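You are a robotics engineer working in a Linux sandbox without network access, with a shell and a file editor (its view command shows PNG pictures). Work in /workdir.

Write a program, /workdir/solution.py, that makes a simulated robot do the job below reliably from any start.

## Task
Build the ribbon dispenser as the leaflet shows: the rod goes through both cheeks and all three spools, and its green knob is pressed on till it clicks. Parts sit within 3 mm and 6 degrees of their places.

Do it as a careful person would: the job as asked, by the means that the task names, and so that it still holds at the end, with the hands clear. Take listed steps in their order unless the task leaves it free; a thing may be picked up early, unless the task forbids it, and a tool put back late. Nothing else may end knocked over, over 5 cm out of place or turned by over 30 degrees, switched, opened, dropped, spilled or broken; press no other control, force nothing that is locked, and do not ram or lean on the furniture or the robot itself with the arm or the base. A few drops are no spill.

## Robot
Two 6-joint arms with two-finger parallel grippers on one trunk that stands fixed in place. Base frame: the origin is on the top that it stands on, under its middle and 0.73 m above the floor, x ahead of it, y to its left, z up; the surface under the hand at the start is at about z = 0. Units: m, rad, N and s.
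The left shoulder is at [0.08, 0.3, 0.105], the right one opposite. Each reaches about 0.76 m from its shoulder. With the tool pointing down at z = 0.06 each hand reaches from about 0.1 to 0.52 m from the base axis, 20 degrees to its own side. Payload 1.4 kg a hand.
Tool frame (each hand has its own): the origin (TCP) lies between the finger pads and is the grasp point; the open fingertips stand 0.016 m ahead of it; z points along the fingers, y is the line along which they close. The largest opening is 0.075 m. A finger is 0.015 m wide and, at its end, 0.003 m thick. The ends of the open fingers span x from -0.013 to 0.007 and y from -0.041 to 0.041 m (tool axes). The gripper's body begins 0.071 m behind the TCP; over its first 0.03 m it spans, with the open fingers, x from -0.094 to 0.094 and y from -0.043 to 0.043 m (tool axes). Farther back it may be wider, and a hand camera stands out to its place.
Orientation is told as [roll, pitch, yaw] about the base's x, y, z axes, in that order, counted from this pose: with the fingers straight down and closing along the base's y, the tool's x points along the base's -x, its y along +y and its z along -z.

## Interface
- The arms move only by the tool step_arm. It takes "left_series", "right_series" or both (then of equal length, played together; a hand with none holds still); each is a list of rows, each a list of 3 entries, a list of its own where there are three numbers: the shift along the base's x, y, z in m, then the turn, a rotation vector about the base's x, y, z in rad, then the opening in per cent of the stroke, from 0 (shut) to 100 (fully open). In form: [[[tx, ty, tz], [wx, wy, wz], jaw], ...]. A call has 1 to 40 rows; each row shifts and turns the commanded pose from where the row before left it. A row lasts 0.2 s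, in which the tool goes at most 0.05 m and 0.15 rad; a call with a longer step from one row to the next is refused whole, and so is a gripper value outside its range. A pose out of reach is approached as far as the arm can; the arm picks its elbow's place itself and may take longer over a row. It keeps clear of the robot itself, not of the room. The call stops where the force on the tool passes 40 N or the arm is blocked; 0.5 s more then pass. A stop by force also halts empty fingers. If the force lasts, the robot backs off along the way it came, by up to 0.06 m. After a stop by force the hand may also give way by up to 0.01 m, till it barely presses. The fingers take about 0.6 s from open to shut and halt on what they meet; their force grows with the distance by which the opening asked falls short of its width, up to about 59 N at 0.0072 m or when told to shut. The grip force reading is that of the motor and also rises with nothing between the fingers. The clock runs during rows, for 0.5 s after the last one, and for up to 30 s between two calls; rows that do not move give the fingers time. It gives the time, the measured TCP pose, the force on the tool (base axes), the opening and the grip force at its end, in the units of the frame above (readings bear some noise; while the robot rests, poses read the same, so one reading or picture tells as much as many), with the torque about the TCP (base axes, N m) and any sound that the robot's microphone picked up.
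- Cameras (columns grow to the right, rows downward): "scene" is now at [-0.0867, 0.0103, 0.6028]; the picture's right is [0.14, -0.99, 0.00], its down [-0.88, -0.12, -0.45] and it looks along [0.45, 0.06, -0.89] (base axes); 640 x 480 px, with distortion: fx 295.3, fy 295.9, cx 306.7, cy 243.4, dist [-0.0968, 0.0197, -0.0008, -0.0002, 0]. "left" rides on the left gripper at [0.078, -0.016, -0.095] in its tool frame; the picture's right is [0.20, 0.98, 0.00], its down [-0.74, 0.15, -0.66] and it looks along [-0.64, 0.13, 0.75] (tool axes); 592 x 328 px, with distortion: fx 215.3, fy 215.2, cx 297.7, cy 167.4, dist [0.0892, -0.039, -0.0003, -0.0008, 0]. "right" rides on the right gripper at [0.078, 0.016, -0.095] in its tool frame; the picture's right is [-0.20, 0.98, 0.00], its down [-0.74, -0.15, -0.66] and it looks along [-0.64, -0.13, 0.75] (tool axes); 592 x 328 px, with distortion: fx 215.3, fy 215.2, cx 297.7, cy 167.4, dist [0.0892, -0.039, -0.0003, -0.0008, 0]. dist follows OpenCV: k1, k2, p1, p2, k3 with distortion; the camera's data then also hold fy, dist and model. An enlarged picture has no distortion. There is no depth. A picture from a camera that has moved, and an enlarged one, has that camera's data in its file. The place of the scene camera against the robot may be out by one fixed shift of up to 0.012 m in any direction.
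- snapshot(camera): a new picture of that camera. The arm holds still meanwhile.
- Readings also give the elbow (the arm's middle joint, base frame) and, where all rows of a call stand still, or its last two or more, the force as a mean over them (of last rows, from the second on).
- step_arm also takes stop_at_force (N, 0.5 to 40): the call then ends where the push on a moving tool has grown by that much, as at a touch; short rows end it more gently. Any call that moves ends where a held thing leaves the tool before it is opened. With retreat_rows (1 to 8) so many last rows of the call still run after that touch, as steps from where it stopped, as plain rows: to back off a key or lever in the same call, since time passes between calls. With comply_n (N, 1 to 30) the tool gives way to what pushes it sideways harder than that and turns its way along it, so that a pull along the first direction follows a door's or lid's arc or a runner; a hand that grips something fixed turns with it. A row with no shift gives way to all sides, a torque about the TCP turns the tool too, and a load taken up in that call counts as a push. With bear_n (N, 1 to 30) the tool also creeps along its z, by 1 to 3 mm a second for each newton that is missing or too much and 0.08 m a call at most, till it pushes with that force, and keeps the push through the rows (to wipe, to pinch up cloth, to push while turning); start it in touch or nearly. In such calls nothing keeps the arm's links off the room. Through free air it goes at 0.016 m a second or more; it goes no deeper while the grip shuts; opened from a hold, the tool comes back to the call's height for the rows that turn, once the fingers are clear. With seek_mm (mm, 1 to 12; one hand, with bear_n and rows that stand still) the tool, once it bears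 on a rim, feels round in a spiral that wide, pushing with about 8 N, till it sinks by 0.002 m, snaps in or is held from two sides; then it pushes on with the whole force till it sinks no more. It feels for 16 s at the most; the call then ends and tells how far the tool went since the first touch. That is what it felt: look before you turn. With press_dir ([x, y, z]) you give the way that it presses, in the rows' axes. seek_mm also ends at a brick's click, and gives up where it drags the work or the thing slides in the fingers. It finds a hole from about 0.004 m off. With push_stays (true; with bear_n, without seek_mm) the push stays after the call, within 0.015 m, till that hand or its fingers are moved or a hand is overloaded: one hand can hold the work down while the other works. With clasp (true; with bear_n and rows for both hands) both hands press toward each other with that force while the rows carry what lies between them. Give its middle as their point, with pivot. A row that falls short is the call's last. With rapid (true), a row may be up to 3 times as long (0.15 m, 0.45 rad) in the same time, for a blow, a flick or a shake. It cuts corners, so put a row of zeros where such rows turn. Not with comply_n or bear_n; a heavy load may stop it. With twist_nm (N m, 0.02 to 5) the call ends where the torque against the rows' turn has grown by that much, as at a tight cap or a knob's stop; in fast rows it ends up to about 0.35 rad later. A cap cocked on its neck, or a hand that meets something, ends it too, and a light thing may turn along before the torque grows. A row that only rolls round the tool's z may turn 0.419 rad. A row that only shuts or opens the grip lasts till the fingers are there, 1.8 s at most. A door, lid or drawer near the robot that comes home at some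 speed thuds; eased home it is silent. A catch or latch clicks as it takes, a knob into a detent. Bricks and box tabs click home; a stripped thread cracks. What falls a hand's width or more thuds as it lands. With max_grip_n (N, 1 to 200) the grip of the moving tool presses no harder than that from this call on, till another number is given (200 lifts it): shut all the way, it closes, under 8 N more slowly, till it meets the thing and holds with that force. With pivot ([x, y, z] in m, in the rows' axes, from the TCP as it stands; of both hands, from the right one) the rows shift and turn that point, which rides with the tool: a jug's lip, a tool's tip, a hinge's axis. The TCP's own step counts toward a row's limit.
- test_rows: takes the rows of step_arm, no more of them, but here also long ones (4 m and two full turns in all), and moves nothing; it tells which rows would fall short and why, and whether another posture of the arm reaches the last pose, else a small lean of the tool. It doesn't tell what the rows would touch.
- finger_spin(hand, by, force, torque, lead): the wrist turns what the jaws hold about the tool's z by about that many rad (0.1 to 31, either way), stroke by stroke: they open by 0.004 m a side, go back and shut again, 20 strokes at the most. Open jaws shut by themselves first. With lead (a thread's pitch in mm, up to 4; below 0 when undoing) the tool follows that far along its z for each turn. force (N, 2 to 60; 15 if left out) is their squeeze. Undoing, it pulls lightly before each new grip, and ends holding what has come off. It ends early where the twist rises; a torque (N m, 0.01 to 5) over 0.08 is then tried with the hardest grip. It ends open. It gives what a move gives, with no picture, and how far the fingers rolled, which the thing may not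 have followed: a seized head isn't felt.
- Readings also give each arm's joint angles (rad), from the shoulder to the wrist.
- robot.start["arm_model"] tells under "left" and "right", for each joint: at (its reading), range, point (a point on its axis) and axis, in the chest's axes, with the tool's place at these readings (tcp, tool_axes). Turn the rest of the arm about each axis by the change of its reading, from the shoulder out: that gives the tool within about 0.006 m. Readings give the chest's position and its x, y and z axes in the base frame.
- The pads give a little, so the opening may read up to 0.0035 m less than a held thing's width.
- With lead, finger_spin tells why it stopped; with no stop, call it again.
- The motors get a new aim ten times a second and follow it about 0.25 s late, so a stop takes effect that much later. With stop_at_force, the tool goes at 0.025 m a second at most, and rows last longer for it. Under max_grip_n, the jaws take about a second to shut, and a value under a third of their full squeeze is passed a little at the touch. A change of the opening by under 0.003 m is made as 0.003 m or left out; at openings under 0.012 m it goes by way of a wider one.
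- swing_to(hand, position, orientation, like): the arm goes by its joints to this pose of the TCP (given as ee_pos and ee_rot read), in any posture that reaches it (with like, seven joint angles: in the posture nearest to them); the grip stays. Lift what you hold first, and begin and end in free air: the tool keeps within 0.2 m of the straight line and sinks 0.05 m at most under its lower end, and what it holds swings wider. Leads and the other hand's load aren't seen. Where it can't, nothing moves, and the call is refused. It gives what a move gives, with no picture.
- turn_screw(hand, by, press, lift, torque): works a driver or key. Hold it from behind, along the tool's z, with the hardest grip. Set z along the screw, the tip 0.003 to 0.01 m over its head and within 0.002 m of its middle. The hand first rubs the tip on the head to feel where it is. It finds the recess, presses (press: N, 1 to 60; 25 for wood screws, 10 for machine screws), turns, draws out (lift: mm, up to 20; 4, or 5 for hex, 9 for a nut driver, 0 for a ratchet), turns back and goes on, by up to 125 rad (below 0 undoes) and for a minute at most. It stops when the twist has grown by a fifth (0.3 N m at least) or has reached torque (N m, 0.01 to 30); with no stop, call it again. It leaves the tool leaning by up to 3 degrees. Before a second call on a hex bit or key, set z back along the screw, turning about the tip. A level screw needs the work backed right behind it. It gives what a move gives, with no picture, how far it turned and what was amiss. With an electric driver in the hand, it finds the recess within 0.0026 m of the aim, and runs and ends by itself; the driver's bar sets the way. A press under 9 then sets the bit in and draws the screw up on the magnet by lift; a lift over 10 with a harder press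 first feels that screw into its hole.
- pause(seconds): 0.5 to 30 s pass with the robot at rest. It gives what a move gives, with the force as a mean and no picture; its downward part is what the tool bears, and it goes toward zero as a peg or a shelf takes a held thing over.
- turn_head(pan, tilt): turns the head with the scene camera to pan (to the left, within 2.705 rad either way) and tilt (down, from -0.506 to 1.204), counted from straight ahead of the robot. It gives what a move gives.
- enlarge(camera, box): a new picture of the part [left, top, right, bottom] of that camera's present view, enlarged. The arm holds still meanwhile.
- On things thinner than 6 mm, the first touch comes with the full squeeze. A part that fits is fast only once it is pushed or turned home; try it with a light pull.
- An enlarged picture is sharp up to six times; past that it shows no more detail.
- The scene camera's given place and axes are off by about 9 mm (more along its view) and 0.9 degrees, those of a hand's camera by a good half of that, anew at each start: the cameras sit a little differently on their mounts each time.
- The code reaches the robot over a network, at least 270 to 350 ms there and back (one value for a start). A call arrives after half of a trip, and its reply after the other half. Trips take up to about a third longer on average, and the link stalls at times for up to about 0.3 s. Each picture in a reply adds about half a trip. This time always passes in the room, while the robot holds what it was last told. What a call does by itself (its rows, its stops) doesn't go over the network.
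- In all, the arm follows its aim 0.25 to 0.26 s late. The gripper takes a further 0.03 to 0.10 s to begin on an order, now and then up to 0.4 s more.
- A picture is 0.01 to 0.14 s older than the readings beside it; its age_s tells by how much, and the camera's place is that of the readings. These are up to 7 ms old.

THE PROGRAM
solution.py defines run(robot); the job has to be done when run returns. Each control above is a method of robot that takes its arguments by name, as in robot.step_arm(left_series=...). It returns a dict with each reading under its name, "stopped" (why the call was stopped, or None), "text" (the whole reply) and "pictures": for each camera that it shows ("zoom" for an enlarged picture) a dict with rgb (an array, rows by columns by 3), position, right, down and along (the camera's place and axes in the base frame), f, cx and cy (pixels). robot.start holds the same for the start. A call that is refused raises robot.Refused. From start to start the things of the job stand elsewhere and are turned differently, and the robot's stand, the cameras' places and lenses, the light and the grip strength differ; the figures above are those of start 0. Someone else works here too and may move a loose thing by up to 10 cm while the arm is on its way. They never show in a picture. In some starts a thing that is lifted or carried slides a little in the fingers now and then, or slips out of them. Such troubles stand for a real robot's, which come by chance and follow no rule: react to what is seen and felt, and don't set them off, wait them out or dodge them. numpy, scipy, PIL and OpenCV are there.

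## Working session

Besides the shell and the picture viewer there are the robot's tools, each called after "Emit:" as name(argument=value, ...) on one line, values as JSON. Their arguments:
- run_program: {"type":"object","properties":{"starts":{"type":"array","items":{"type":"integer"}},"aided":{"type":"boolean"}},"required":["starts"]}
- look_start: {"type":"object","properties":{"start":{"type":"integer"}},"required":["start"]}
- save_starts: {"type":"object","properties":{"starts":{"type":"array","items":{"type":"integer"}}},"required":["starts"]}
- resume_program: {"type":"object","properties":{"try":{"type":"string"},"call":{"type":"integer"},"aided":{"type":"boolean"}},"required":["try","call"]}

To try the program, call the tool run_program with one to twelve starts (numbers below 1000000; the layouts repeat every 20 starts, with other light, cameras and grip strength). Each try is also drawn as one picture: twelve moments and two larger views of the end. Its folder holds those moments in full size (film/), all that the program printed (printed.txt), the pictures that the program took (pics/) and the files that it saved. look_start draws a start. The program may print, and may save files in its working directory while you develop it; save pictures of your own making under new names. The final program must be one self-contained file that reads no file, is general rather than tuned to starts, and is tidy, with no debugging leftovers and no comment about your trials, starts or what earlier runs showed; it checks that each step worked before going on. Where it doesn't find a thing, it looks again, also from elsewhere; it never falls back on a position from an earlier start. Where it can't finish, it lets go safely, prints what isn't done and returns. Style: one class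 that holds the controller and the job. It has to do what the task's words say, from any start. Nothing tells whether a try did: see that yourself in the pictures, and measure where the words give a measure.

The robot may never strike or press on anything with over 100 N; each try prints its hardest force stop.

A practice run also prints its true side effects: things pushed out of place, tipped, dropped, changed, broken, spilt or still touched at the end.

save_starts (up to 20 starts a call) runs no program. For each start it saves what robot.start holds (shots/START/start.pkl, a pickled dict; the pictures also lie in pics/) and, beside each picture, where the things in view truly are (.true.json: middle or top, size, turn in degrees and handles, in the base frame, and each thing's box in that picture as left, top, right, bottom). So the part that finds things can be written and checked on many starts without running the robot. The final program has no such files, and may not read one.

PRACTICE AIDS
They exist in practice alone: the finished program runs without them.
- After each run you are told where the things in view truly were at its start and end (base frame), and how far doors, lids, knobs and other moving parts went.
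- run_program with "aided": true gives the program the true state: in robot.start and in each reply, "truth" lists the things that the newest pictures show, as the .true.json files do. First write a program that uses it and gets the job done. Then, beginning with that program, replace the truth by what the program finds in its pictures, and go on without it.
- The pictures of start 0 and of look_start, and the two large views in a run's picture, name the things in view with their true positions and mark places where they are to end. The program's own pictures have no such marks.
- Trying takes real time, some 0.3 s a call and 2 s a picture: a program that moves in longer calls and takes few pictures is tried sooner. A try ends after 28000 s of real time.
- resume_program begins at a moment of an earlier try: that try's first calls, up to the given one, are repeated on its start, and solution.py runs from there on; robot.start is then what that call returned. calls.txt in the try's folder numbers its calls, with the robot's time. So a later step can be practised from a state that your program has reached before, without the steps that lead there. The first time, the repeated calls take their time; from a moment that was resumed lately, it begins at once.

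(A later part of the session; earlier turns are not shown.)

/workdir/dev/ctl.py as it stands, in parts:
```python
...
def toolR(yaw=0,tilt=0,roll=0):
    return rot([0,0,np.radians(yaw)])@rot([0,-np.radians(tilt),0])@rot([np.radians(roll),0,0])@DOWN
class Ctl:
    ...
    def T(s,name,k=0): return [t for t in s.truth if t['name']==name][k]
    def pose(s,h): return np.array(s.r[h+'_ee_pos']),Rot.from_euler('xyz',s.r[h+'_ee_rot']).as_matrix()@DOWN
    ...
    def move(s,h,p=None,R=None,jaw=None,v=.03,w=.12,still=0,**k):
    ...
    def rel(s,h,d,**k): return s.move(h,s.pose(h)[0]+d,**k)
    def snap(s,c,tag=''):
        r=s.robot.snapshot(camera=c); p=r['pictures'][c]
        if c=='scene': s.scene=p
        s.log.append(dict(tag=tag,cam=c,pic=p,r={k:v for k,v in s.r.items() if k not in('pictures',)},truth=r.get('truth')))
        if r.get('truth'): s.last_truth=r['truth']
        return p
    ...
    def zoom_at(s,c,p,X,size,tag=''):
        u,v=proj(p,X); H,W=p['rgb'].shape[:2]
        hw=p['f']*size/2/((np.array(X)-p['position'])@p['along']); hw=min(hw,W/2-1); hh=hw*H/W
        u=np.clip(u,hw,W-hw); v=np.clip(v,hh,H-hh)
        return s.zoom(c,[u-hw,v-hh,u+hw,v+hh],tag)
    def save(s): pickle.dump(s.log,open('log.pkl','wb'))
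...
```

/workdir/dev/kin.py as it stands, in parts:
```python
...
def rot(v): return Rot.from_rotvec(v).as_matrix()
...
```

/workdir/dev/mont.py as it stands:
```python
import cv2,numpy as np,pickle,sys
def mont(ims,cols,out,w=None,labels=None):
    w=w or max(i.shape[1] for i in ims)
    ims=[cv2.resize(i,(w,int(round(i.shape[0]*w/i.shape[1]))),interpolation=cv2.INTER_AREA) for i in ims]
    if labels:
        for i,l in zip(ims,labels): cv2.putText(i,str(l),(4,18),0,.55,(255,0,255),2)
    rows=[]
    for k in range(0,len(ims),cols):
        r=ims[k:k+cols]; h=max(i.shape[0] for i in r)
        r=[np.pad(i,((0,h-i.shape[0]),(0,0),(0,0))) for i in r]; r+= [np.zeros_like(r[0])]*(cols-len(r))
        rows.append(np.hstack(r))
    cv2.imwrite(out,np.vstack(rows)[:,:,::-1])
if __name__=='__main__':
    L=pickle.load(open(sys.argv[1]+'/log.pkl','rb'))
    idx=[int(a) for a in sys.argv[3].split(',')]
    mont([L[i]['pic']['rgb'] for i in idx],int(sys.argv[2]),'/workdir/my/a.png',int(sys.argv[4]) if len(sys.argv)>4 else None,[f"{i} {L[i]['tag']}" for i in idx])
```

View /workdir/my/a.png

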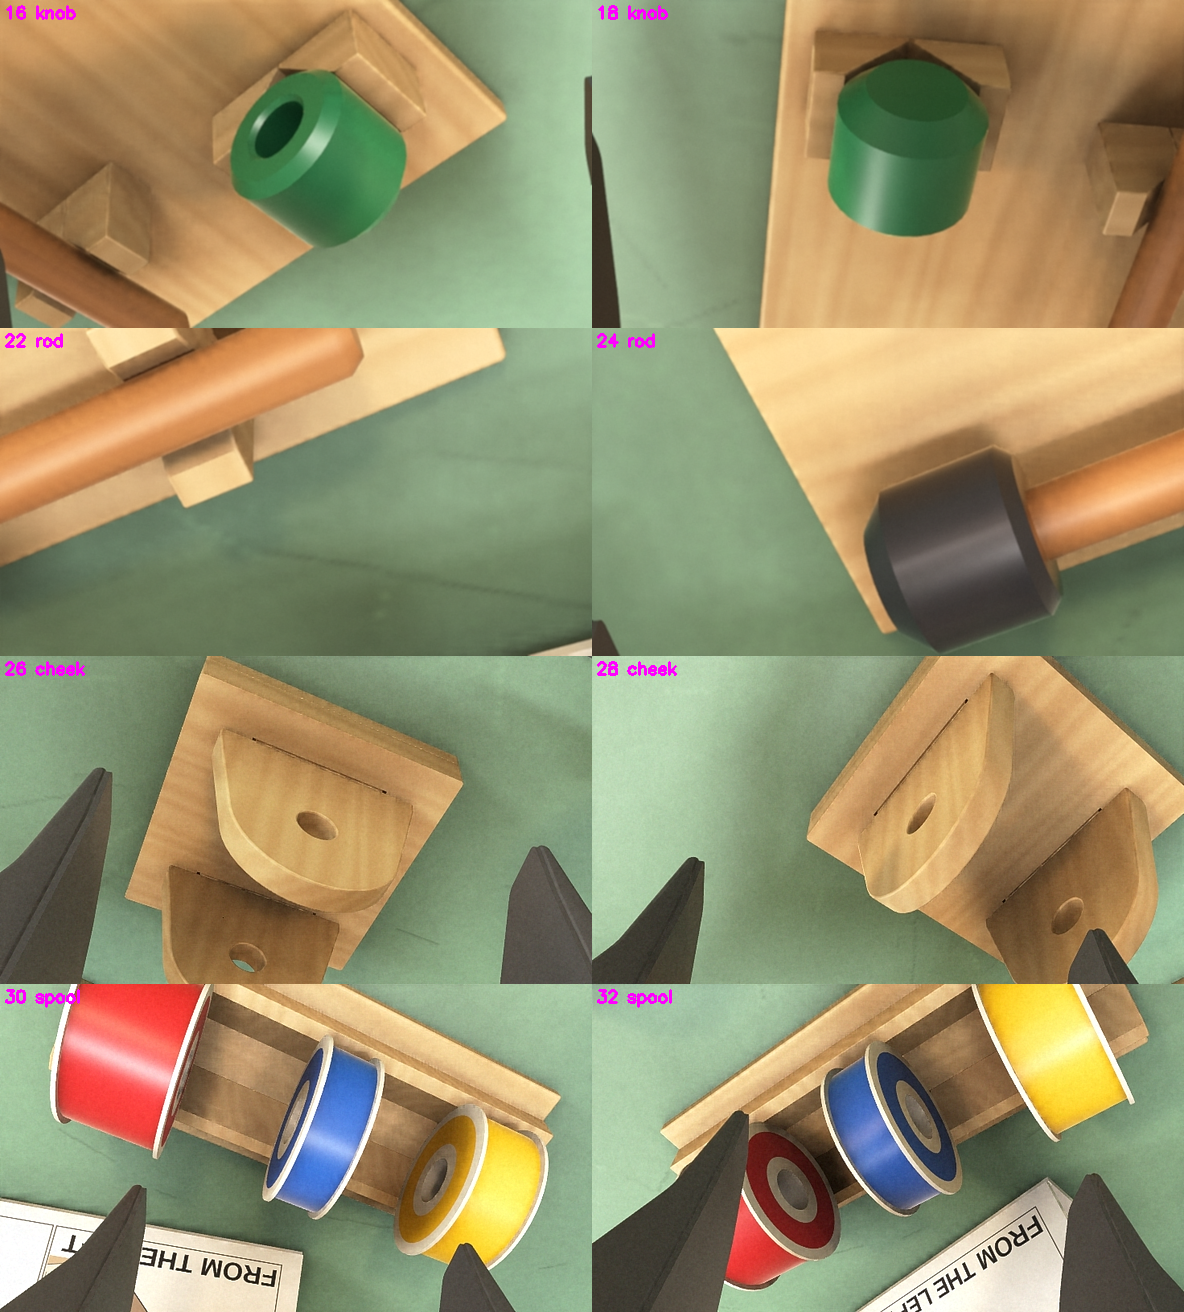

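```bash
cd /workdir; cat > solution.py <<'EOF'
import sys; sys.path.insert(0,'/workdir/dev')
from ctl import *
def run(robot):
    c=Ctl(robot)
    def upd():
        c.snap('scene','s'); c.truth=c.last_truth
    def view(h,X,yaw,tilt,back,z,size,tag,offs=([0,0,0],)):
        R=toolR(yaw,tilt)
        p=np.array(X)+rot([0,0,np.radians(yaw)])@np.array([-back,0,0]); p[2]=z
        c.move(h,p,R); 
        pic=c.snap(h,tag)
        for o in offs: c.zoom_at(h,pic,X+np.array(o),size,tag)
    B=np.array(c.T('dispenser base')['centre'])
    c.move('right',B+[0.03,-.05,.08],toolR())
    c.move('right',[.3,-.25,.12],toolR())
    upd()
    B=np.array(c.T('dispenser base')['centre']); y=np.radians(c.T('dispenser base')['yaw']); e=np.array([np.cos(y),np.sin(y),0])
    c.zoom_at('scene',c.scene,B,.22,'base')
    offs=[e*0,e*.05,-e*.05]
    view('right',B,0,0,-.03,.10,.15,'base',offs)
    view('right',B,90,0,-.03,.10,.15,'base',offs)
    view('right',B,140,0,-.03,.09,.15,'base',offs)
    view('right',B,20,20,0.01,.07,.15,'base',offs)
    view('right',B,-55,0,-0.03,.09,.15,'base',offs)
    c.move('right',[.3,-.25,.12],toolR())
    upd()
    t=c.T('dispenser cheek',1); C=np.array(t['centre'])
    c.move('left',C*[1,1,0]+[0,0,.11],toolR(t['yaw']-90),jaw=45)
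    upd(); t=c.T('dispenser cheek',1); C=np.array(t['centre'])
    c.move('left',C*[1,1,0]+[0,0,.11],toolR(t['yaw']-90))
    c.snap('left','pre')
    c.move('left',C*[1,1,0]+[0,0,.062],v=.015)
    c.snap('left','pre')
    c.move('left',jaw=0,max_grip_n=20); print(c.r['text'])
    c.snap('left','grip')
    c.rel('left',[0,0,.05],v=.01); print(c.r['text'])
    p=c.snap('left','lift'); c.zoom_at('left',p,c.pose('left')[0]-[0,0,.03],.16,'lift')
    c.move('left',[.25,.06,.12],toolR(-90))
    c.zoom_at('scene',c.scene,c.pose('left')[0]-[0,0,.03],.16,'cheek')
    c.move('left',[.25,.06,.12],toolR(0))
    c.zoom_at('scene',c.scene,c.pose('left')[0]-[0,0,.03],.16,'cheek')
    X=c.pose('left')[0]-[0,0,.03]
    view('right',X,90,25,0.09,.08,.16,'cheek')
    c.move('left',R=toolR(-45)); p=c.snap('right','cheek'); c.zoom_at('right',p,X,.16,'cheek')
    c.move('left',R=toolR(-90)); p=c.snap('right','cheek'); c.zoom_at('right',p,X,.16,'cheek')
    c.save()
EOF
```

```text
(no output)
```

Emit:
run_program(starts=[4], aided=true)

```text
start 4: the program ran to its end; ended at 67 s after 55 calls; force stops 0; side effects: rb cheek1 is still touched; picture: runs/005_start4/film.png
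truly, at the start (base frame, m): dispenser base middle [0.257, -0.007, 0.018], turned 53.0 degrees; red ribbon spool middle [0.4, 0.036, 0.036], turned 96.0 degrees; yellow ribbon spool middle [0.388, 0.151, 0.036], turned 96.0 degrees; blue ribbon spool middle [0.394, 0.095, 0.036], turned 96.0 degrees; dispenser cheek middle [0.222, 0.176, 0.037], turned 6.0 degrees; dispenser cheek middle [0.273, 0.181, 0.037], turned 6.0 degrees; dispenser rod middle [0.344, -0.237, 0.023], turned -66.0 degrees; end knob middle [0.273, -0.185, 0.022], turned 117.0 degrees; letter l type block middle [0.338, 0.296, 0.012], turned -74.0 degrees; letter a type block middle [0.313, 0.364, 0.012], turned -70.0 degrees; rod rest middle [0.319, -0.242, 0.012], turned -70.0 degrees; lock wedge middle [0.248, 0.289, 0.011], turned -76.0 degrees; letter t type block middle [0.233, 0.358, 0.012], turned -95.0 degrees; letter u type block middle [0.355, 0.467, 0.012], turned -156.0 degrees; slotted rack middle [0.248, 0.179, 0.008], turned -84.0 degrees; spool rest middle [0.394, 0.091, 0.009], turned -84.0 degrees
truly, at the end (base frame, m): dispenser base middle [0.257, -0.007, 0.018], turned 53.0 degrees; red ribbon spool middle [0.4, 0.036, 0.036], turned 96.0 degrees; yellow ribbon spool middle [0.388, 0.151, 0.036], turned 96.0 degrees; blue ribbon spool middle [0.394, 0.095, 0.036], turned 96.0 degrees; dispenser cheek middle [0.221, 0.176, 0.037], turned 6.0 degrees; dispenser cheek middle [0.247, 0.057, 0.093], turned 90.0 degrees; dispenser rod middle [0.344, -0.237, 0.023], turned -66.0 degrees; end knob middle [0.273, -0.185, 0.022], turned 117.0 degrees; slotted rack middle [0.247, 0.179, 0.008], turned -84.0 degrees; spool rest middle [0.394, 0.091, 0.009], turned -84.0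 degrees; rod rest middle [0.319, -0.242, 0.012], turned -70.0 degrees; lock wedge middle [0.248, 0.289, 0.011], turned -76.0 degrees; letter l type block middle [0.338, 0.296, 0.012], turned -74.0 degrees; letter t type block middle [0.233, 0.358, 0.012], turned -95.0 degrees; letter a type block middle [0.313, 0.364, 0.012], turned -70.0 degrees; dispenser leaflet middle [0.595, -0.151, 0.133], turned -89.0 degrees
t: 47.7
left_ee_pos: [0.2731, 0.1794, 0.0617]
left_ee_rot: [0.005, 0.002, -1.475]
left_ft_force: [0.8, 0.5, 0.5]
left_mean force: [0.05, -0.02, 0.46]
left_moment: [0.02, 0.02, 0.0]
left_finger_gap: 0.0078
left_grasp_force: 17.7
left_joint angles: [0.651, 0.033, 0.0, 2.046, 1.059, 1.576, -0.824]
left_elbow: [0.083, 0.282, 0.369]
right_ee_pos: [0.2994, -0.2475, 0.1198]
right_ee_rot: [0.0, 0.007, -0.01]
right_ft_force: [-0.1, 1.4, 0.0]
right_mean force: [0.17, 0.41, -0.31]
right_moment: [0.02, -0.06, -0.05]
right_finger_gap: 0.0751
right_grasp_force: 0.1
right_joint angles: [0.182, 0.068, 0.0, 1.777, 1.304, 1.571, 0.192]
right_elbow: [0.0969, -0.293, 0.3678]
left joints allow a turn about the tool's z of: [1.222, -3.142]
chest position: [0.0, -0.0001, 0.1048]
chest axes: [[1.0, 0.0, 0.0], [0.0, 1.0, 0.0], [0.0, 0.0, 1.0]]
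head pan, tilt: [-0.216, 1.129]
t: 50.1
left_ee_pos: [0.2725, 0.18, 0.1074]
left_ee_rot: [-0.002, 0.009, -1.475]
left_ft_force: [-0.2, 0.2, -1.3]
left_moment: [0.0, -0.01, 0.0]
left_finger_gap: 0.0078
left_grasp_force: 18.4
left_joint angles: [0.651, 0.007, 0.0, 1.89, 1.251, 1.576, -0.824]
left_elbow: [0.077, 0.2871, 0.369]
right_ee_pos: [0.2994, -0.2475, 0.1198]
right_ee_rot: [0.0, 0.007, -0.01]
right_ft_force: [0.3, 0.3, -0.5]
right_moment: [0.01, -0.05, -0.03]
right_finger_gap: 0.0751
right_grasp_force: 0.1
right_joint angles: [0.182, 0.068, 0.0, 1.777, 1.304, 1.571, 0.192]
right_elbow: [0.0969, -0.293, 0.3678]
left joints allow a turn about the tool's z of: [1.222, -3.142]
chest position: [0.0, -0.0001, 0.1048]
chest axes: [[1.0, 0.0, 0.0], [0.0, 1.0, 0.0], [0.0, 0.0, 1.0]]
head pan, tilt: [-0.216, 1.129]
```

```bash
cd /workdir; python3 -c "
import pickle
L=pickle.load(open('runs/005_start4/log.pkl','rb'))
print([(i,l['tag'],l['cam'][0],l.get('zoom',0)) for i,l in enumerate(L)])
"; python3 dev/mont.py runs/005_start4 3 25,26,28,29,30,31,33,35,37 500
```

```text
[(0, 's', 's', 0), (1, 'base', 's', 1), (2, 'base', 'r', 0), (3, 'base', 'r', 1), (4, 'base', 'r', 1), (5, 'base', 'r', 1), (6, 'base', 'r', 0), (7, 'base', 'r', 1), (8, 'base', 'r', 1), (9, 'base', 'r', 1), (10, 'base', 'r', 0), (11, 'base', 'r', 1), (12, 'base', 'r', 1), (13, 'base', 'r', 1), (14, 'base', 'r', 0), (15, 'base', 'r', 1), (16, 'base', 'r', 1), (17, 'base', 'r', 1), (18, 'base', 'r', 0), (19, 'base', 'r', 1), (20, 'base', 'r', 1), (21, 'base', 'r', 1), (22, 's', 's', 0), (23, 's', 's', 0), (24, 'pre', 'l', 0), (25, 'pre', 'l', 0), (26, 'grip', 'l', 0), (27, 'lift', 'l', 0), (28, 'lift', 'l', 1), (29, 'cheek', 's', 1), (30, 'cheek', 's', 1), (31, 'cheek', 'r', 0), (32, 'cheek', 'r', 1), (33, 'cheek',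 'r', 0), (34, 'cheek', 'r', 1), (35, 'cheek', 'r', 0), (36, 'cheek', 'r', 1)]Traceback (most recent call last):
  File "/workdir/dev/mont.py", line 16, in <module>
    mont([L[i]['pic']['rgb'] for i in idx],int(sys.argv[2]),'/workdir/my/a.png',int(sys.argv[4]) if len(sys.argv)>4 else None,[f"{i} {L[i]['tag']}" for i in idx])
          ~^^^
IndexError: list index out of range
```

View /workdir/my/a.png

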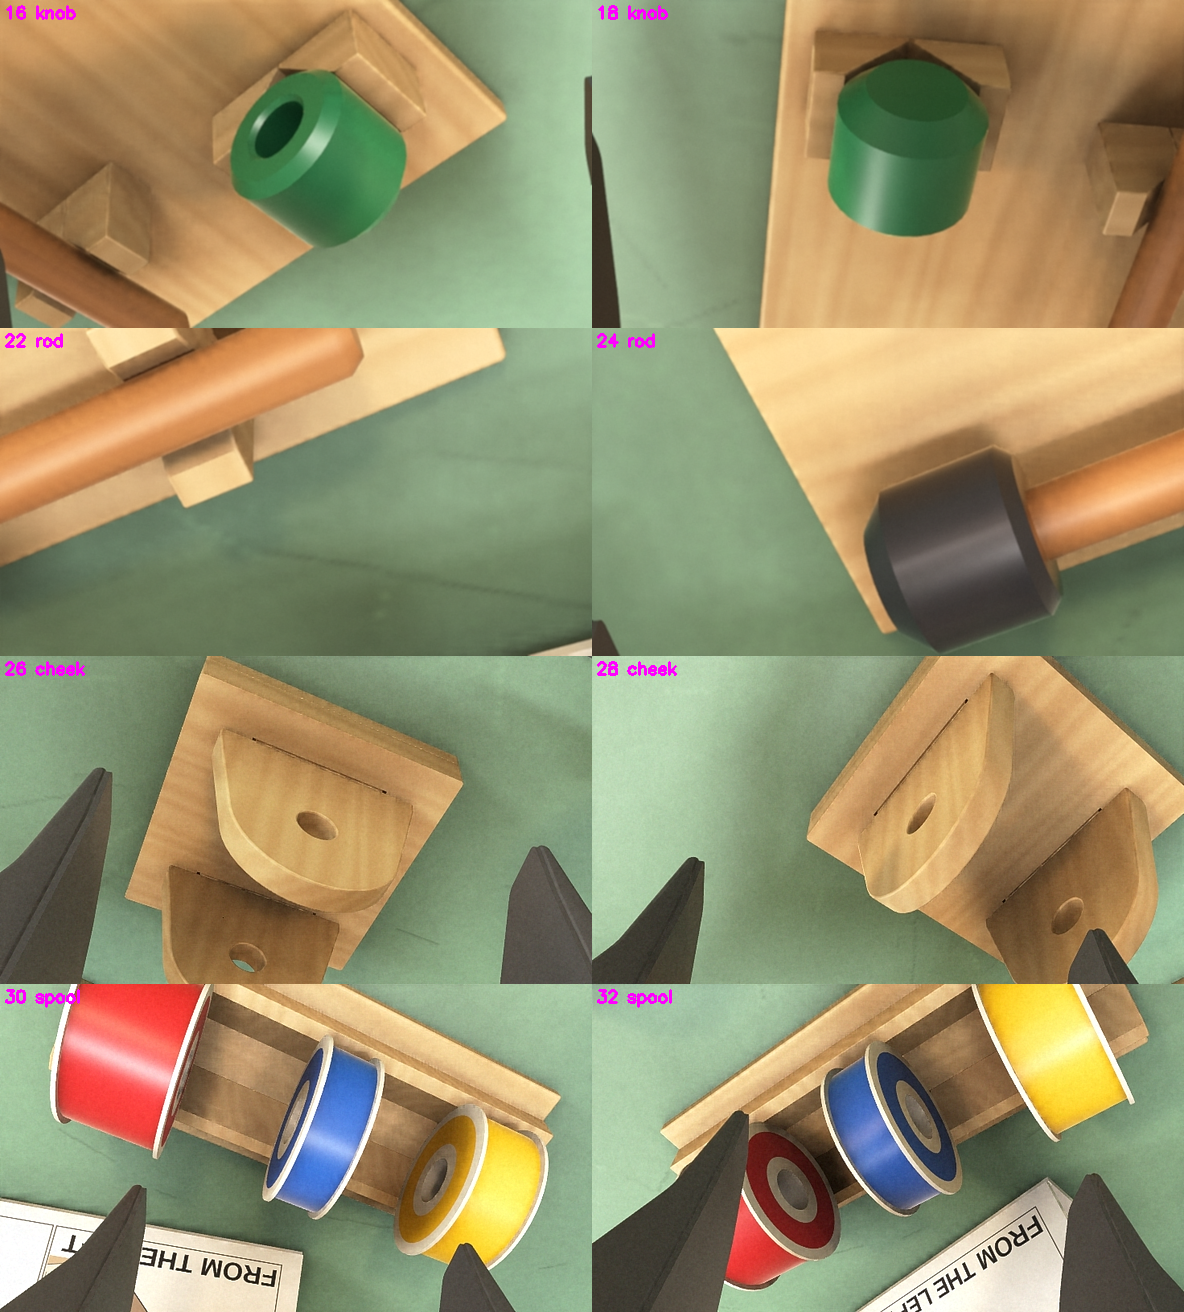

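```bash
cd /workdir; python3 dev/mont.py runs/005_start4 3 25,27,28,29,30,31,32,34,36 500
```

```text
(no output)
```

View /workdir/my/a.png

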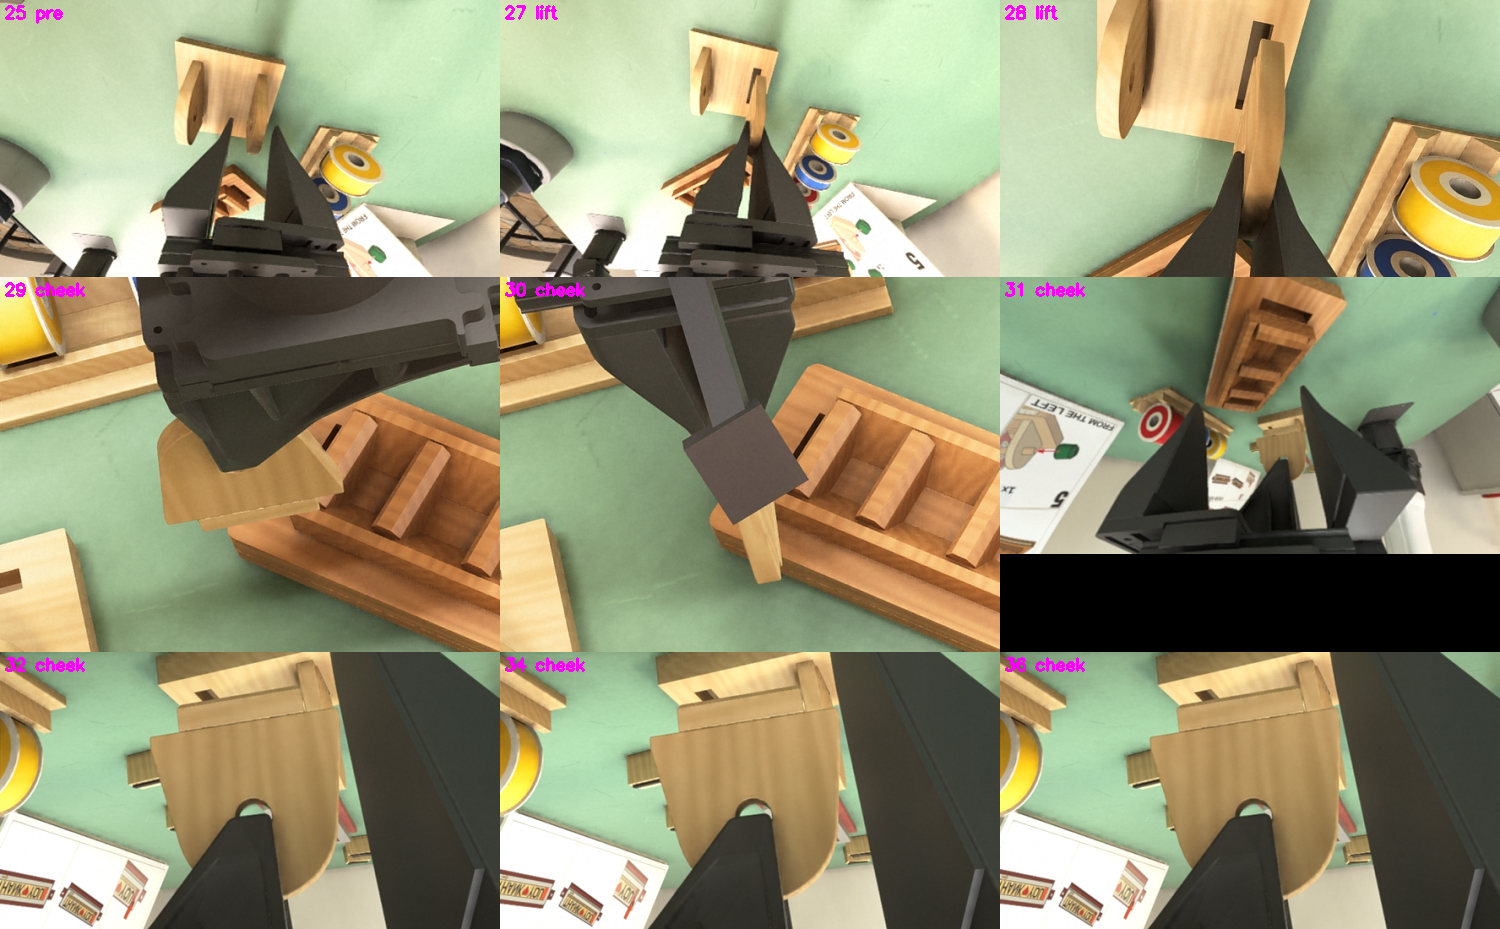

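```bash
cd /workdir; python3 -c "
import pickle
L=pickle.load(open('runs/005_start4/log.pkl','rb'))
print(L[33]['r']['text'][-600:]); print(L[33]['r']['text'][:300])
"; python3 dev/mont.py runs/005_start4 2 3,7,8,12,15,19 700
```

```text
d as far as the arm can: row 1 (row 1: the arm would meet the other arm; short by 0.0 m and 0.105 rad)
right_ee_pos: [0.2547, -0.0514, 0.0859]
right_ee_rot: [0.03, -0.413, 1.442]
right_ft_force: [0.3, -0.6, -0.5]
right_moment: [-0.04, -0.01, -0.01]
right_finger_gap: 0.0751
right_grasp_force: 0.0
right_joint angles: [0.846, 0.012, 0.0, 1.972, 0.826, 1.319, -0.559]
right_elbow: [0.075, -0.2819, 0.3691]
left joints allow a turn about the tool's z of: [0.0, -1.222]
chest position: [0.0, -0.0001, 0.1048]
chest axes: [[1.0, 0.0, 0.0], [0.0, 1.0, 0.0], [0.0, 0.0, 1.0]]
head pan, tilt: [-0.216, 1.129]
t: 63.7
left_ee_pos: [0.2496, 0.0575, 0.1183]
left_ee_rot: [0.007, 0.009, -0.003]
left_ft_force: [0.4, -1.7, -0.2]
left_moment: [-0.04, 0.01, -0.02]
left_finger_gap: 0.0078
left_grasp_force: 18.4
left_joint angles: [0.805, 0.258, 0.0, 1.56, 1.333, 1.569, 0.799]
left_elbow: [0.1209, 0.237, 0.36]
left
```

View /workdir/my/a.png

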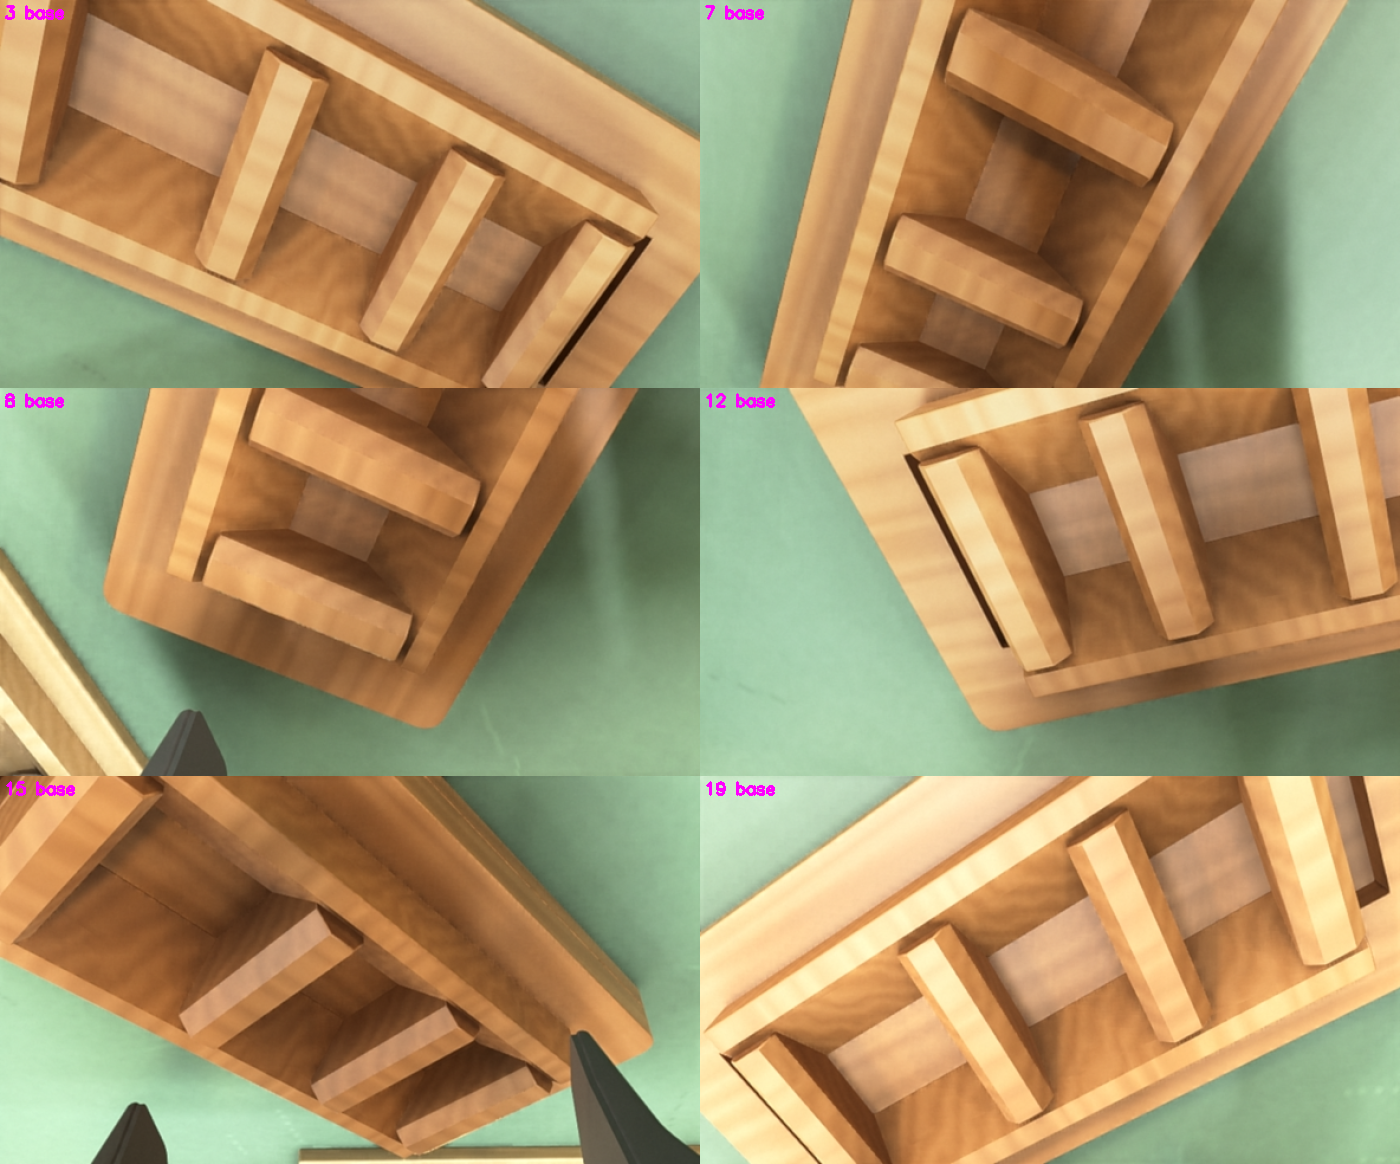

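```bash
mkdir -p /workdir/src; cd /workdir; cat > src/a_geometry.py <<'EOF'
from types import SimpleNamespace

import cv2
import numpy as np
from scipy.spatial import ConvexHull
from scipy.spatial.transform import Rotation

MM = 1e-3
DEG = np.pi / 180
X, Y, Z = np.eye(3)
DOWN = np.diag([-1.0, 1.0, -1.0])


# ---------------------------------------------------------------- poses

def rot(vector):
    return Rotation.from_rotvec(vector).as_matrix()


def rotvec(matrix):
    return Rotation.from_matrix(matrix).as_rotvec()


def frame(position=(0, 0, 0), axes=None):
    pose = np.eye(4)
    pose[:3, 3] = position
    if axes is not None:
        pose[:3, :3] = axes
    return pose


def inverse(pose):
    return frame(-pose[:3, :3].T @ pose[:3, 3], pose[:3, :3].T)


def apply(pose, points):
    return np.asarray(points, float) @ pose[:3, :3].T + pose[:3, 3]


def nudge(pose, twist):
    """Shifts a pose and turns it about its own origin, both in the world's axes."""
    return frame(pose[:3, 3] + twist[:3], rot(twist[3:]) @ pose[:3, :3])


def twist_to(pose, goal):
    return np.r_[goal[:3, 3] - pose[:3, 3], rotvec(goal[:3, :3] @ pose[:3, :3].T)]


def unit(vector):
    return vector / np.maximum(np.linalg.norm(vector, axis=-1, keepdims=True), 1e-12)


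def wrap(angle, period=2 * np.pi):
    return (angle + period / 2) % period - period / 2


def heading(vector):
    return np.arctan2(vector[1], vector[0])


def turn_between(a, b):
    """The smallest turn that takes direction a to direction b."""
    axis = np.cross(a, b)
    return rot(unit(axis) * np.arctan2(np.linalg.norm(axis), a @ b))


# ---------------------------------------------------------------- shapes
# A shape is a few convex solids and points along the edges that a camera may see. Sizes are in mm.

def edge_points(a, b, spacing=2.0):
    count = max(1, int(round(np.linalg.norm(b - a) / spacing)))
    share = (np.arange(count) + 0.5) / count
    return np.c_[(a + share[:, None] * (b - a)) * MM, np.tile(unit(b - a), (count, 1))]


def solid(corners, colour):
    """A convex solid. Its gentle edges keep both face normals, since they show only in outline."""
    hull = ConvexHull(np.array(corners, float))
    edges = []
    for face, others in enumerate(hull.neighbors):
        for k, other in enumerate(others):
            near, far = hull.equations[[face, other], :3]
            if other < face or near @ far > 0.99999:
                continue
            points = edge_points(*hull.points[np.delete(hull.simplices[face], k)])
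            normals = np.r_[near, far] if near @ far > np.cos(20 * DEG) else np.zeros(6)
            edges.append(np.c_[points, np.tile(normals, (len(points), 1))])
    planes = np.unique(np.round(hull.equations, 4), axis=0) * [1, 1, 1, MM]
    corners = hull.points[hull.vertices] * MM
    middle = (corners.min(0) + corners.max(0)) / 2
    body = SimpleNamespace(planes=planes, colour=colour, corners=corners, middle=middle,
                           radius=np.linalg.norm(corners - middle, axis=1).max())
    return SimpleNamespace(solids=[body], edges=np.vstack(edges))


def drawn(points):
    """A closed line on a surface, such as the rim of a hole."""
    points = np.array(points, float)
    edges = np.vstack([edge_points(a, b) for a, b in zip(points, np.roll(points, -1, 0))])
    return SimpleNamespace(solids=[], edges=np.c_[edges, np.zeros((len(edges), 6))])


def union(*shapes):
    return SimpleNamespace(solids=[s for shape in shapes for s in shape.solids],
                           edges=np.vstack([shape.edges for shape in shapes]))


def prism(outline, axis, low, high, colour):
    return solid([np.insert(np.array(p, float), axis, w) for p in outline for w in (low, high)], colour)


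def rectangle(half_x, half_y, x=0.0, y=0.0):
    return [(x + a * half_x, y + b * half_y) for a, b in ((1, 1), (-1, 1), (-1, -1), (1, -1))]


def ring(x, radius, sides=40):
    return [(x, radius * np.cos(a), radius * np.sin(a)) for a in np.arange(sides) * 2 * np.pi / sides]


def lathe(profile, colour):
    return solid([p for x, radius in profile for p in ring(x, radius)], colour)


def mirrored(outline):
    return list(outline) + [(-a, b) for a, b in outline]
EOF
cat > dev/pmodels.py <<'EOF'
# parametric models for measuring
P=dict(plate=16,corner=5,wall_out=25,wall_in=20,wall_top=31,floor=8,half=57,dw=19,dtop=35,dch=2.5,dchz=3,
 d0a=-57,d0b=-48,d1a=-14.5,d1b=-5.5,d2a=20,d2b=29,d3a=48,d3b=57, slot=62,slot_x=4.5,slot_y=21,
 c_hole=33,c_r=5.5,c_R=20,c_tab=20,c_tabh=11,c_ch=2,c_sh=0,c_w=30,
 rack_x=42,rack_y=38,rack_h=16,rack_s=26,
 s_R=27,s_f=1.5,s_rib=25.5,s_disc=23,s_hub=12,s_hole=7,
 r_r=5,r_ch=1.5,r_chx=1.5,r_head=22,h_a=2,h_ar=10,h_b=4,h_br=8,h_R=12,
 k_a=2,k_ar=10,k_b=4,k_br=8,k_R=12,k_hole=5.2,k_mouth=6.2,
 rr_h=6,rr_x=100,rr_y=45)
def base_shape(p):
    c=p['corner']
    outline=[(sx*(85-c+c*np.cos(a)),sy*(40-c+c*np.sin(a))) for sx in(1,-1) for sy in (1,-1) for a in np.linspace(0,np.pi/2,7)]
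    parts=[prism(outline,2,0,p['plate'],'wood')]
    for s in (1,-1):
        parts.append(prism([(s*p['floor'],p['plate']),(s*p['wall_out'],p['plate']),(s*p['wall_out'],p['wall_top']),(s*p['wall_in'],p['wall_top'])],0,-p['half'],p['half'],'wood'))
        parts.append(drawn([(x,y,p['plate']) for x,y in rectangle(p['slot_x'],p['slot_y'],s*p['slot'])]))
    for i in range(4):
        a,b=p[f'd{i}a'],p[f'd{i}b']; t=p['dtop']
        parts.append(prism([(a,p['plate']),(b,p['plate']),(b,t-p['dchz']),(b-p['dch'],t),(a+p['dch'],t),(a,t-p['dchz'])],1,-p['dw'],p['dw'],'wood'))
    return union(*parts)
def cheek_shape(p):
    # origin at the hole
    R=p['c_R']; h=p['c_hole']; w=p['c_w']
    d=np.hypot(w,h-p['c_sh']); a0=np.arctan2(-(h-p['c_sh']),w)+np.arccos(R/d)
    arc=[(R*np.cos(a),R*np.sin(a)) for a in np.linspace(a0,np.pi-a0,25)]
    t=p['c_tab']; b=-h-p['c_tabh']; c=p['c_ch']
    tab=[(x,y,z) for hx,hy,z in ((4,t,-h),(4,t,b+c),(4-c*.75,t-c*.75,b)) for x,y in rectangle(hx,hy)]
    return union(prism(arc+[(w,-h),(-w,-h)],0,-4,4,'wood'),solid(tab,'wood'),drawn(ring(4,p['c_r'],24)),drawn(ring(-4,p['c_r'],24)))
def rack_shape(p):
    return prism(rectangle(p['rack_x'],p['rack_y']),2,0,p['rack_h'],'wood')
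def spool_shape(p,w,colour):
    h=w/2; f=p['s_f']
    parts=[lathe([(-h+f,p['s_rib']),(h-f,p['s_rib'])],colour)]
    for s in (1,-1):
        parts+=[lathe([(s*h,p['s_R']),(s*(h-f),p['s_R'])],'white'),lathe([(s*(h-.5),p['s_disc']),(s*(h+.02),p['s_disc'])],colour),
                lathe([(s*(h-.5),p['s_hub']),(s*(h+.04),p['s_hub'])],'white'),drawn(ring(s*h,p['s_hole'],24))]
    return union(*parts)
def rod_shape(p):
    # origin in the middle; head at +x
    u=87-p['r_head']
    return union(lathe([(-87,p['r_r']-p['r_ch']),(-87+p['r_chx'],p['r_r']),(u,p['r_r'])],'wood'),
                 lathe([(u,p['h_ar']),(u+p['h_a'],p['h_R']),(87-p['h_b'],p['h_R']),(87,p['h_br'])],'black'))
def knob_shape(p):
    # hole at +x
    return union(lathe([(11,p['k_ar']),(11-p['k_a'],p['k_R']),(-11+p['k_b'],p['k_R']),(-11,p['k_br'])],'green'),drawn(ring(11,p['k_mouth'],24)),drawn(ring(10,p['k_hole'],24)))
def rodrest_shape(p):
    return prism(rectangle(p['rr_x'],p['rr_y']),2,0,p['rr_h'],'wood')
EOF
python3 - <<'EOF'
import pickle,numpy as np,cv2,json
np.set_printoptions(precision=2,suppress=True,linewidth=200)
# colour statistics relative to the table
def proj(p, X):
    d=np.asarray(X)-p['position']; R=np.array([p['right'],p['down'],p['along']])
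    uv,_=cv2.projectPoints((R@d).reshape(1,1,3),np.zeros(3),np.zeros(3),np.array([[p['f'],0,p['cx']],[0,p.get('fy',p['f']),p['cy']],[0,0,1]]),np.array(p.get('dist',np.zeros(5)),float))
    return uv.ravel()
for i in range(20):
    d=pickle.load(open(f'/workdir/shots/{i}/start.pkl','rb')); p=d['pictures']['scene']; im=p['rgb'].astype(float)
    T={t['name']:t for t in json.load(open(f'/workdir/shots/{i}/pics/000_scene.true.json'))['things']}
    pts=np.array([proj(p,[x,y,0]) for x in np.linspace(.08,.4,12) for y in np.linspace(-.2,.2,12)]).astype(int)
    tab=np.median(im[pts[:,1].clip(0,479),pts[:,0]],0)
    s=f'{i:2d} tab {tab.astype(int)}'
    for n in ['dispenser base','dispenser cheek','rod rest','end knob','red ribbon spool','yellow ribbon spool','blue ribbon spool']:
        if n in T and 'box' in T[n]:
            l,t,r,b=T[n]['box']; u,v=(l+r)//2,(t+b)//2; k=2 if 'spool' in n or 'knob' in n else 5
            c=np.median(im[v-k:v+k+1,u-k:u+k+1].reshape(-1,3),0); f=np.log((c+8)/(tab+8))
            s+=f' |{n.split()[0][:3] if "disp" not in n else n[10:13]} {f[1]:.1f} {f[0]-f[1]:.2f} {f[2]-f[1]:.2f}'
    print(s)
EOF
```

```text
 0 tab [143 182 157] |bas -0.4 0.56 -0.23 |che -0.7 0.51 -0.30 |rod 0.1 0.34 -0.10 |end -0.1 -0.55 -0.20 |red -0.7 1.16 0.18 |yel 0.2 0.30 -0.46 |blu -0.2 0.00 0.47
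 1 tab [144 175 146] |bas -0.3 0.47 -0.12 |che -0.7 0.46 -0.25 |rod 0.2 0.30 -0.13 |end 0.1 -0.35 -0.15 |red -0.7 1.13 0.07 |yel -0.1 0.31 -0.38 |blu -0.4 0.07 0.68
 2 tab [131 154 123] |bas -0.5 0.57 -0.23 |che -0.3 0.38 -0.18 |rod 0.2 0.30 -0.12 |end 0.0 -0.30 -0.16 |red -0.8 1.29 0.09 |yel 0.2 0.36 -0.64 |blu -0.3 -0.02 0.54
 3 tab [144 166 130] |bas -0.4 0.52 -0.17 |che -0.4 0.46 -0.28 |rod 0.1 0.34 -0.14 |end 0.1 -0.36 -0.13 |red -0.7 1.13 0.21 |yel -0.3 0.40 -0.35 |blu -0.4 0.13 0.63
 4 tab [151 177 137] |bas -0.3 0.52 -0.20 |che -0.6 0.46 -0.26 |rod 0.2 0.29 -0.08 |end -0.0 -0.46 -0.19 |red -0.6 0.99 0.13 |yel 0.2 0.25 -0.60 |blu -0.3 -0.06 0.64
 5 tab [130 154 122] |bas -0.4 0.52 -0.21 |che -0.6 0.50 -0.37 |rod -0.0 0.36 -0.12 |end -0.1 -0.45 -0.20 |red -0.7 1.16 0.15 |yel 0.3 0.27 -0.62 |blu -0.2 -0.01 0.61
 6 tab [128 150 117] |bas -0.5 0.53 -0.18 |che -0.6 0.46 -0.28 |rod 0.2 0.30 -0.12 |end -0.1 -0.50 -0.19 |red -0.6 1.12 0.15 |yel 0.3 0.28 -0.64 |blu -0.2 0.01 0.61
 7 tab [124 142 106] |bas -0.4 0.50 -0.20 |che -0.3 0.43 -0.26 |rod 0.1 0.31 -0.09 |end 0.1 -0.33 -0.14 |red -0.5 1.05 0.10 |yel 0.4 0.29 -0.65 |blu -0.2 -0.07 0.64
 8 tab [127 156 123] |bas -0.4 0.52 -0.23 |che -0.5 0.47 -0.26 |rod 0.2 0.32 -0.12 |end -0.1 -0.46 -0.18 |red -0.5 1.06 0.15 |yel 0.3 0.33 -0.58 |blu -0.2 0.01 0.57
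 9 tab [121 149 127] |bas -0.4 0.50 -0.09 |che -0.4 0.46 -0.30 |rod 0.2 0.36 -0.14 |end 0.1 -0.46 -0.19 |red -0.8 1.35 0.15 |yel 0.3 0.38 -0.64 |blu -0.2 -0.11 0.57
10 tab [125 163 140] |bas -0.4 0.52 -0.19 |che -0.4 0.40 -0.32 |rod 0.2 0.33 -0.14 |end -0.0 -0.36 -0.17 |red -0.6 1.12 0.11 |yel 0.1 0.36 -0.65 |blu -0.4 -0.05 0.44
11 tab [156 188 142] |bas -0.4 0.51 -0.18 |che -0.5 0.47 -0.34 |rod 0.1 0.32 -0.14 |end 0.1 -0.38 -0.13 |red -0.8 1.26 0.19 |yel 0.1 0.36 -0.98 |blu -0.5 0.02 0.40
12 tab [136 156 123] |bas -0.3 0.52 -0.21 |che -0.6 0.48 -0.29 |rod 0.2 0.31 -0.16 |end -0.1 -0.33 -0.20 |red -1.0 1.39 0.12 |yel -0.1 0.32 -0.79 |blu -0.5 -0.10 0.60
13 tab [158 191 150] |bas -0.4 0.47 -0.11 |che -0.5 0.46 -0.27 |rod 0.2 0.26 -0.14 |end -0.1 -0.33 -0.15 |red -0.8 1.27 0.15 |yel 0.2 0.22 -0.62 |blu -0.2 0.03 0.56
14 tab [148 185 144] |bas -0.4 0.51 -0.12 |che -0.5 0.46 -0.29 |rod -0.0 0.37 -0.12 |end -0.1 -0.44 -0.19 |red -0.6 1.05 0.19 |yel 0.2 0.34 -0.66 |blu -0.3 0.05 0.60
15 tab [120 131 102] |bas -0.8 0.49 -0.13 |che -0.3 0.41 -0.35 |rod 0.4 0.27 -0.16 |end 0.1 -0.42 -0.15 |red -0.5 1.09 0.14 |yel 0.4 0.30 -0.95 |blu -0.2 -0.20 0.69
16 tab [108 136 120] |bas -0.4 0.50 -0.15 |che -0.5 0.47 -0.30 |rod 0.2 0.34 -0.14 |end 0.1 -0.30 -0.12 |red -0.6 1.15 0.14 |yel 0.3 0.31 -0.68 |blu -0.1 -0.00 0.55
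17 tab [142 175 139] |bas -0.4 0.50 -0.13 |che -0.6 0.47 -0.23 |rod 0.0 0.36 -0.13 |end -0.1 -0.46 -0.20 |red -0.7 1.22 0.16 |yel 0.2 0.34 -0.69 |blu -0.2 -0.12 0.52
18 tab [162 182 137] |bas -0.4 0.44 -0.19 |che -0.2 0.27 -0.02 |rod 0.2 0.11 0.09 |end 0.0 -0.50 -0.16 |red -0.5 0.85 0.18 |yel 0.2 0.13 -0.14 |blu -0.0 -0.01 0.45
19 tab [160 191 149] |bas -0.4 0.50 -0.16 |che -0.6 0.50 -0.27 |rod 0.1 0.29 -0.09 |end 0.0 -0.22 -0.10 |red -0.5 0.89 0.17 |yel 0.1 0.29 -0.52 |blu -0.3 0.13 0.19
```

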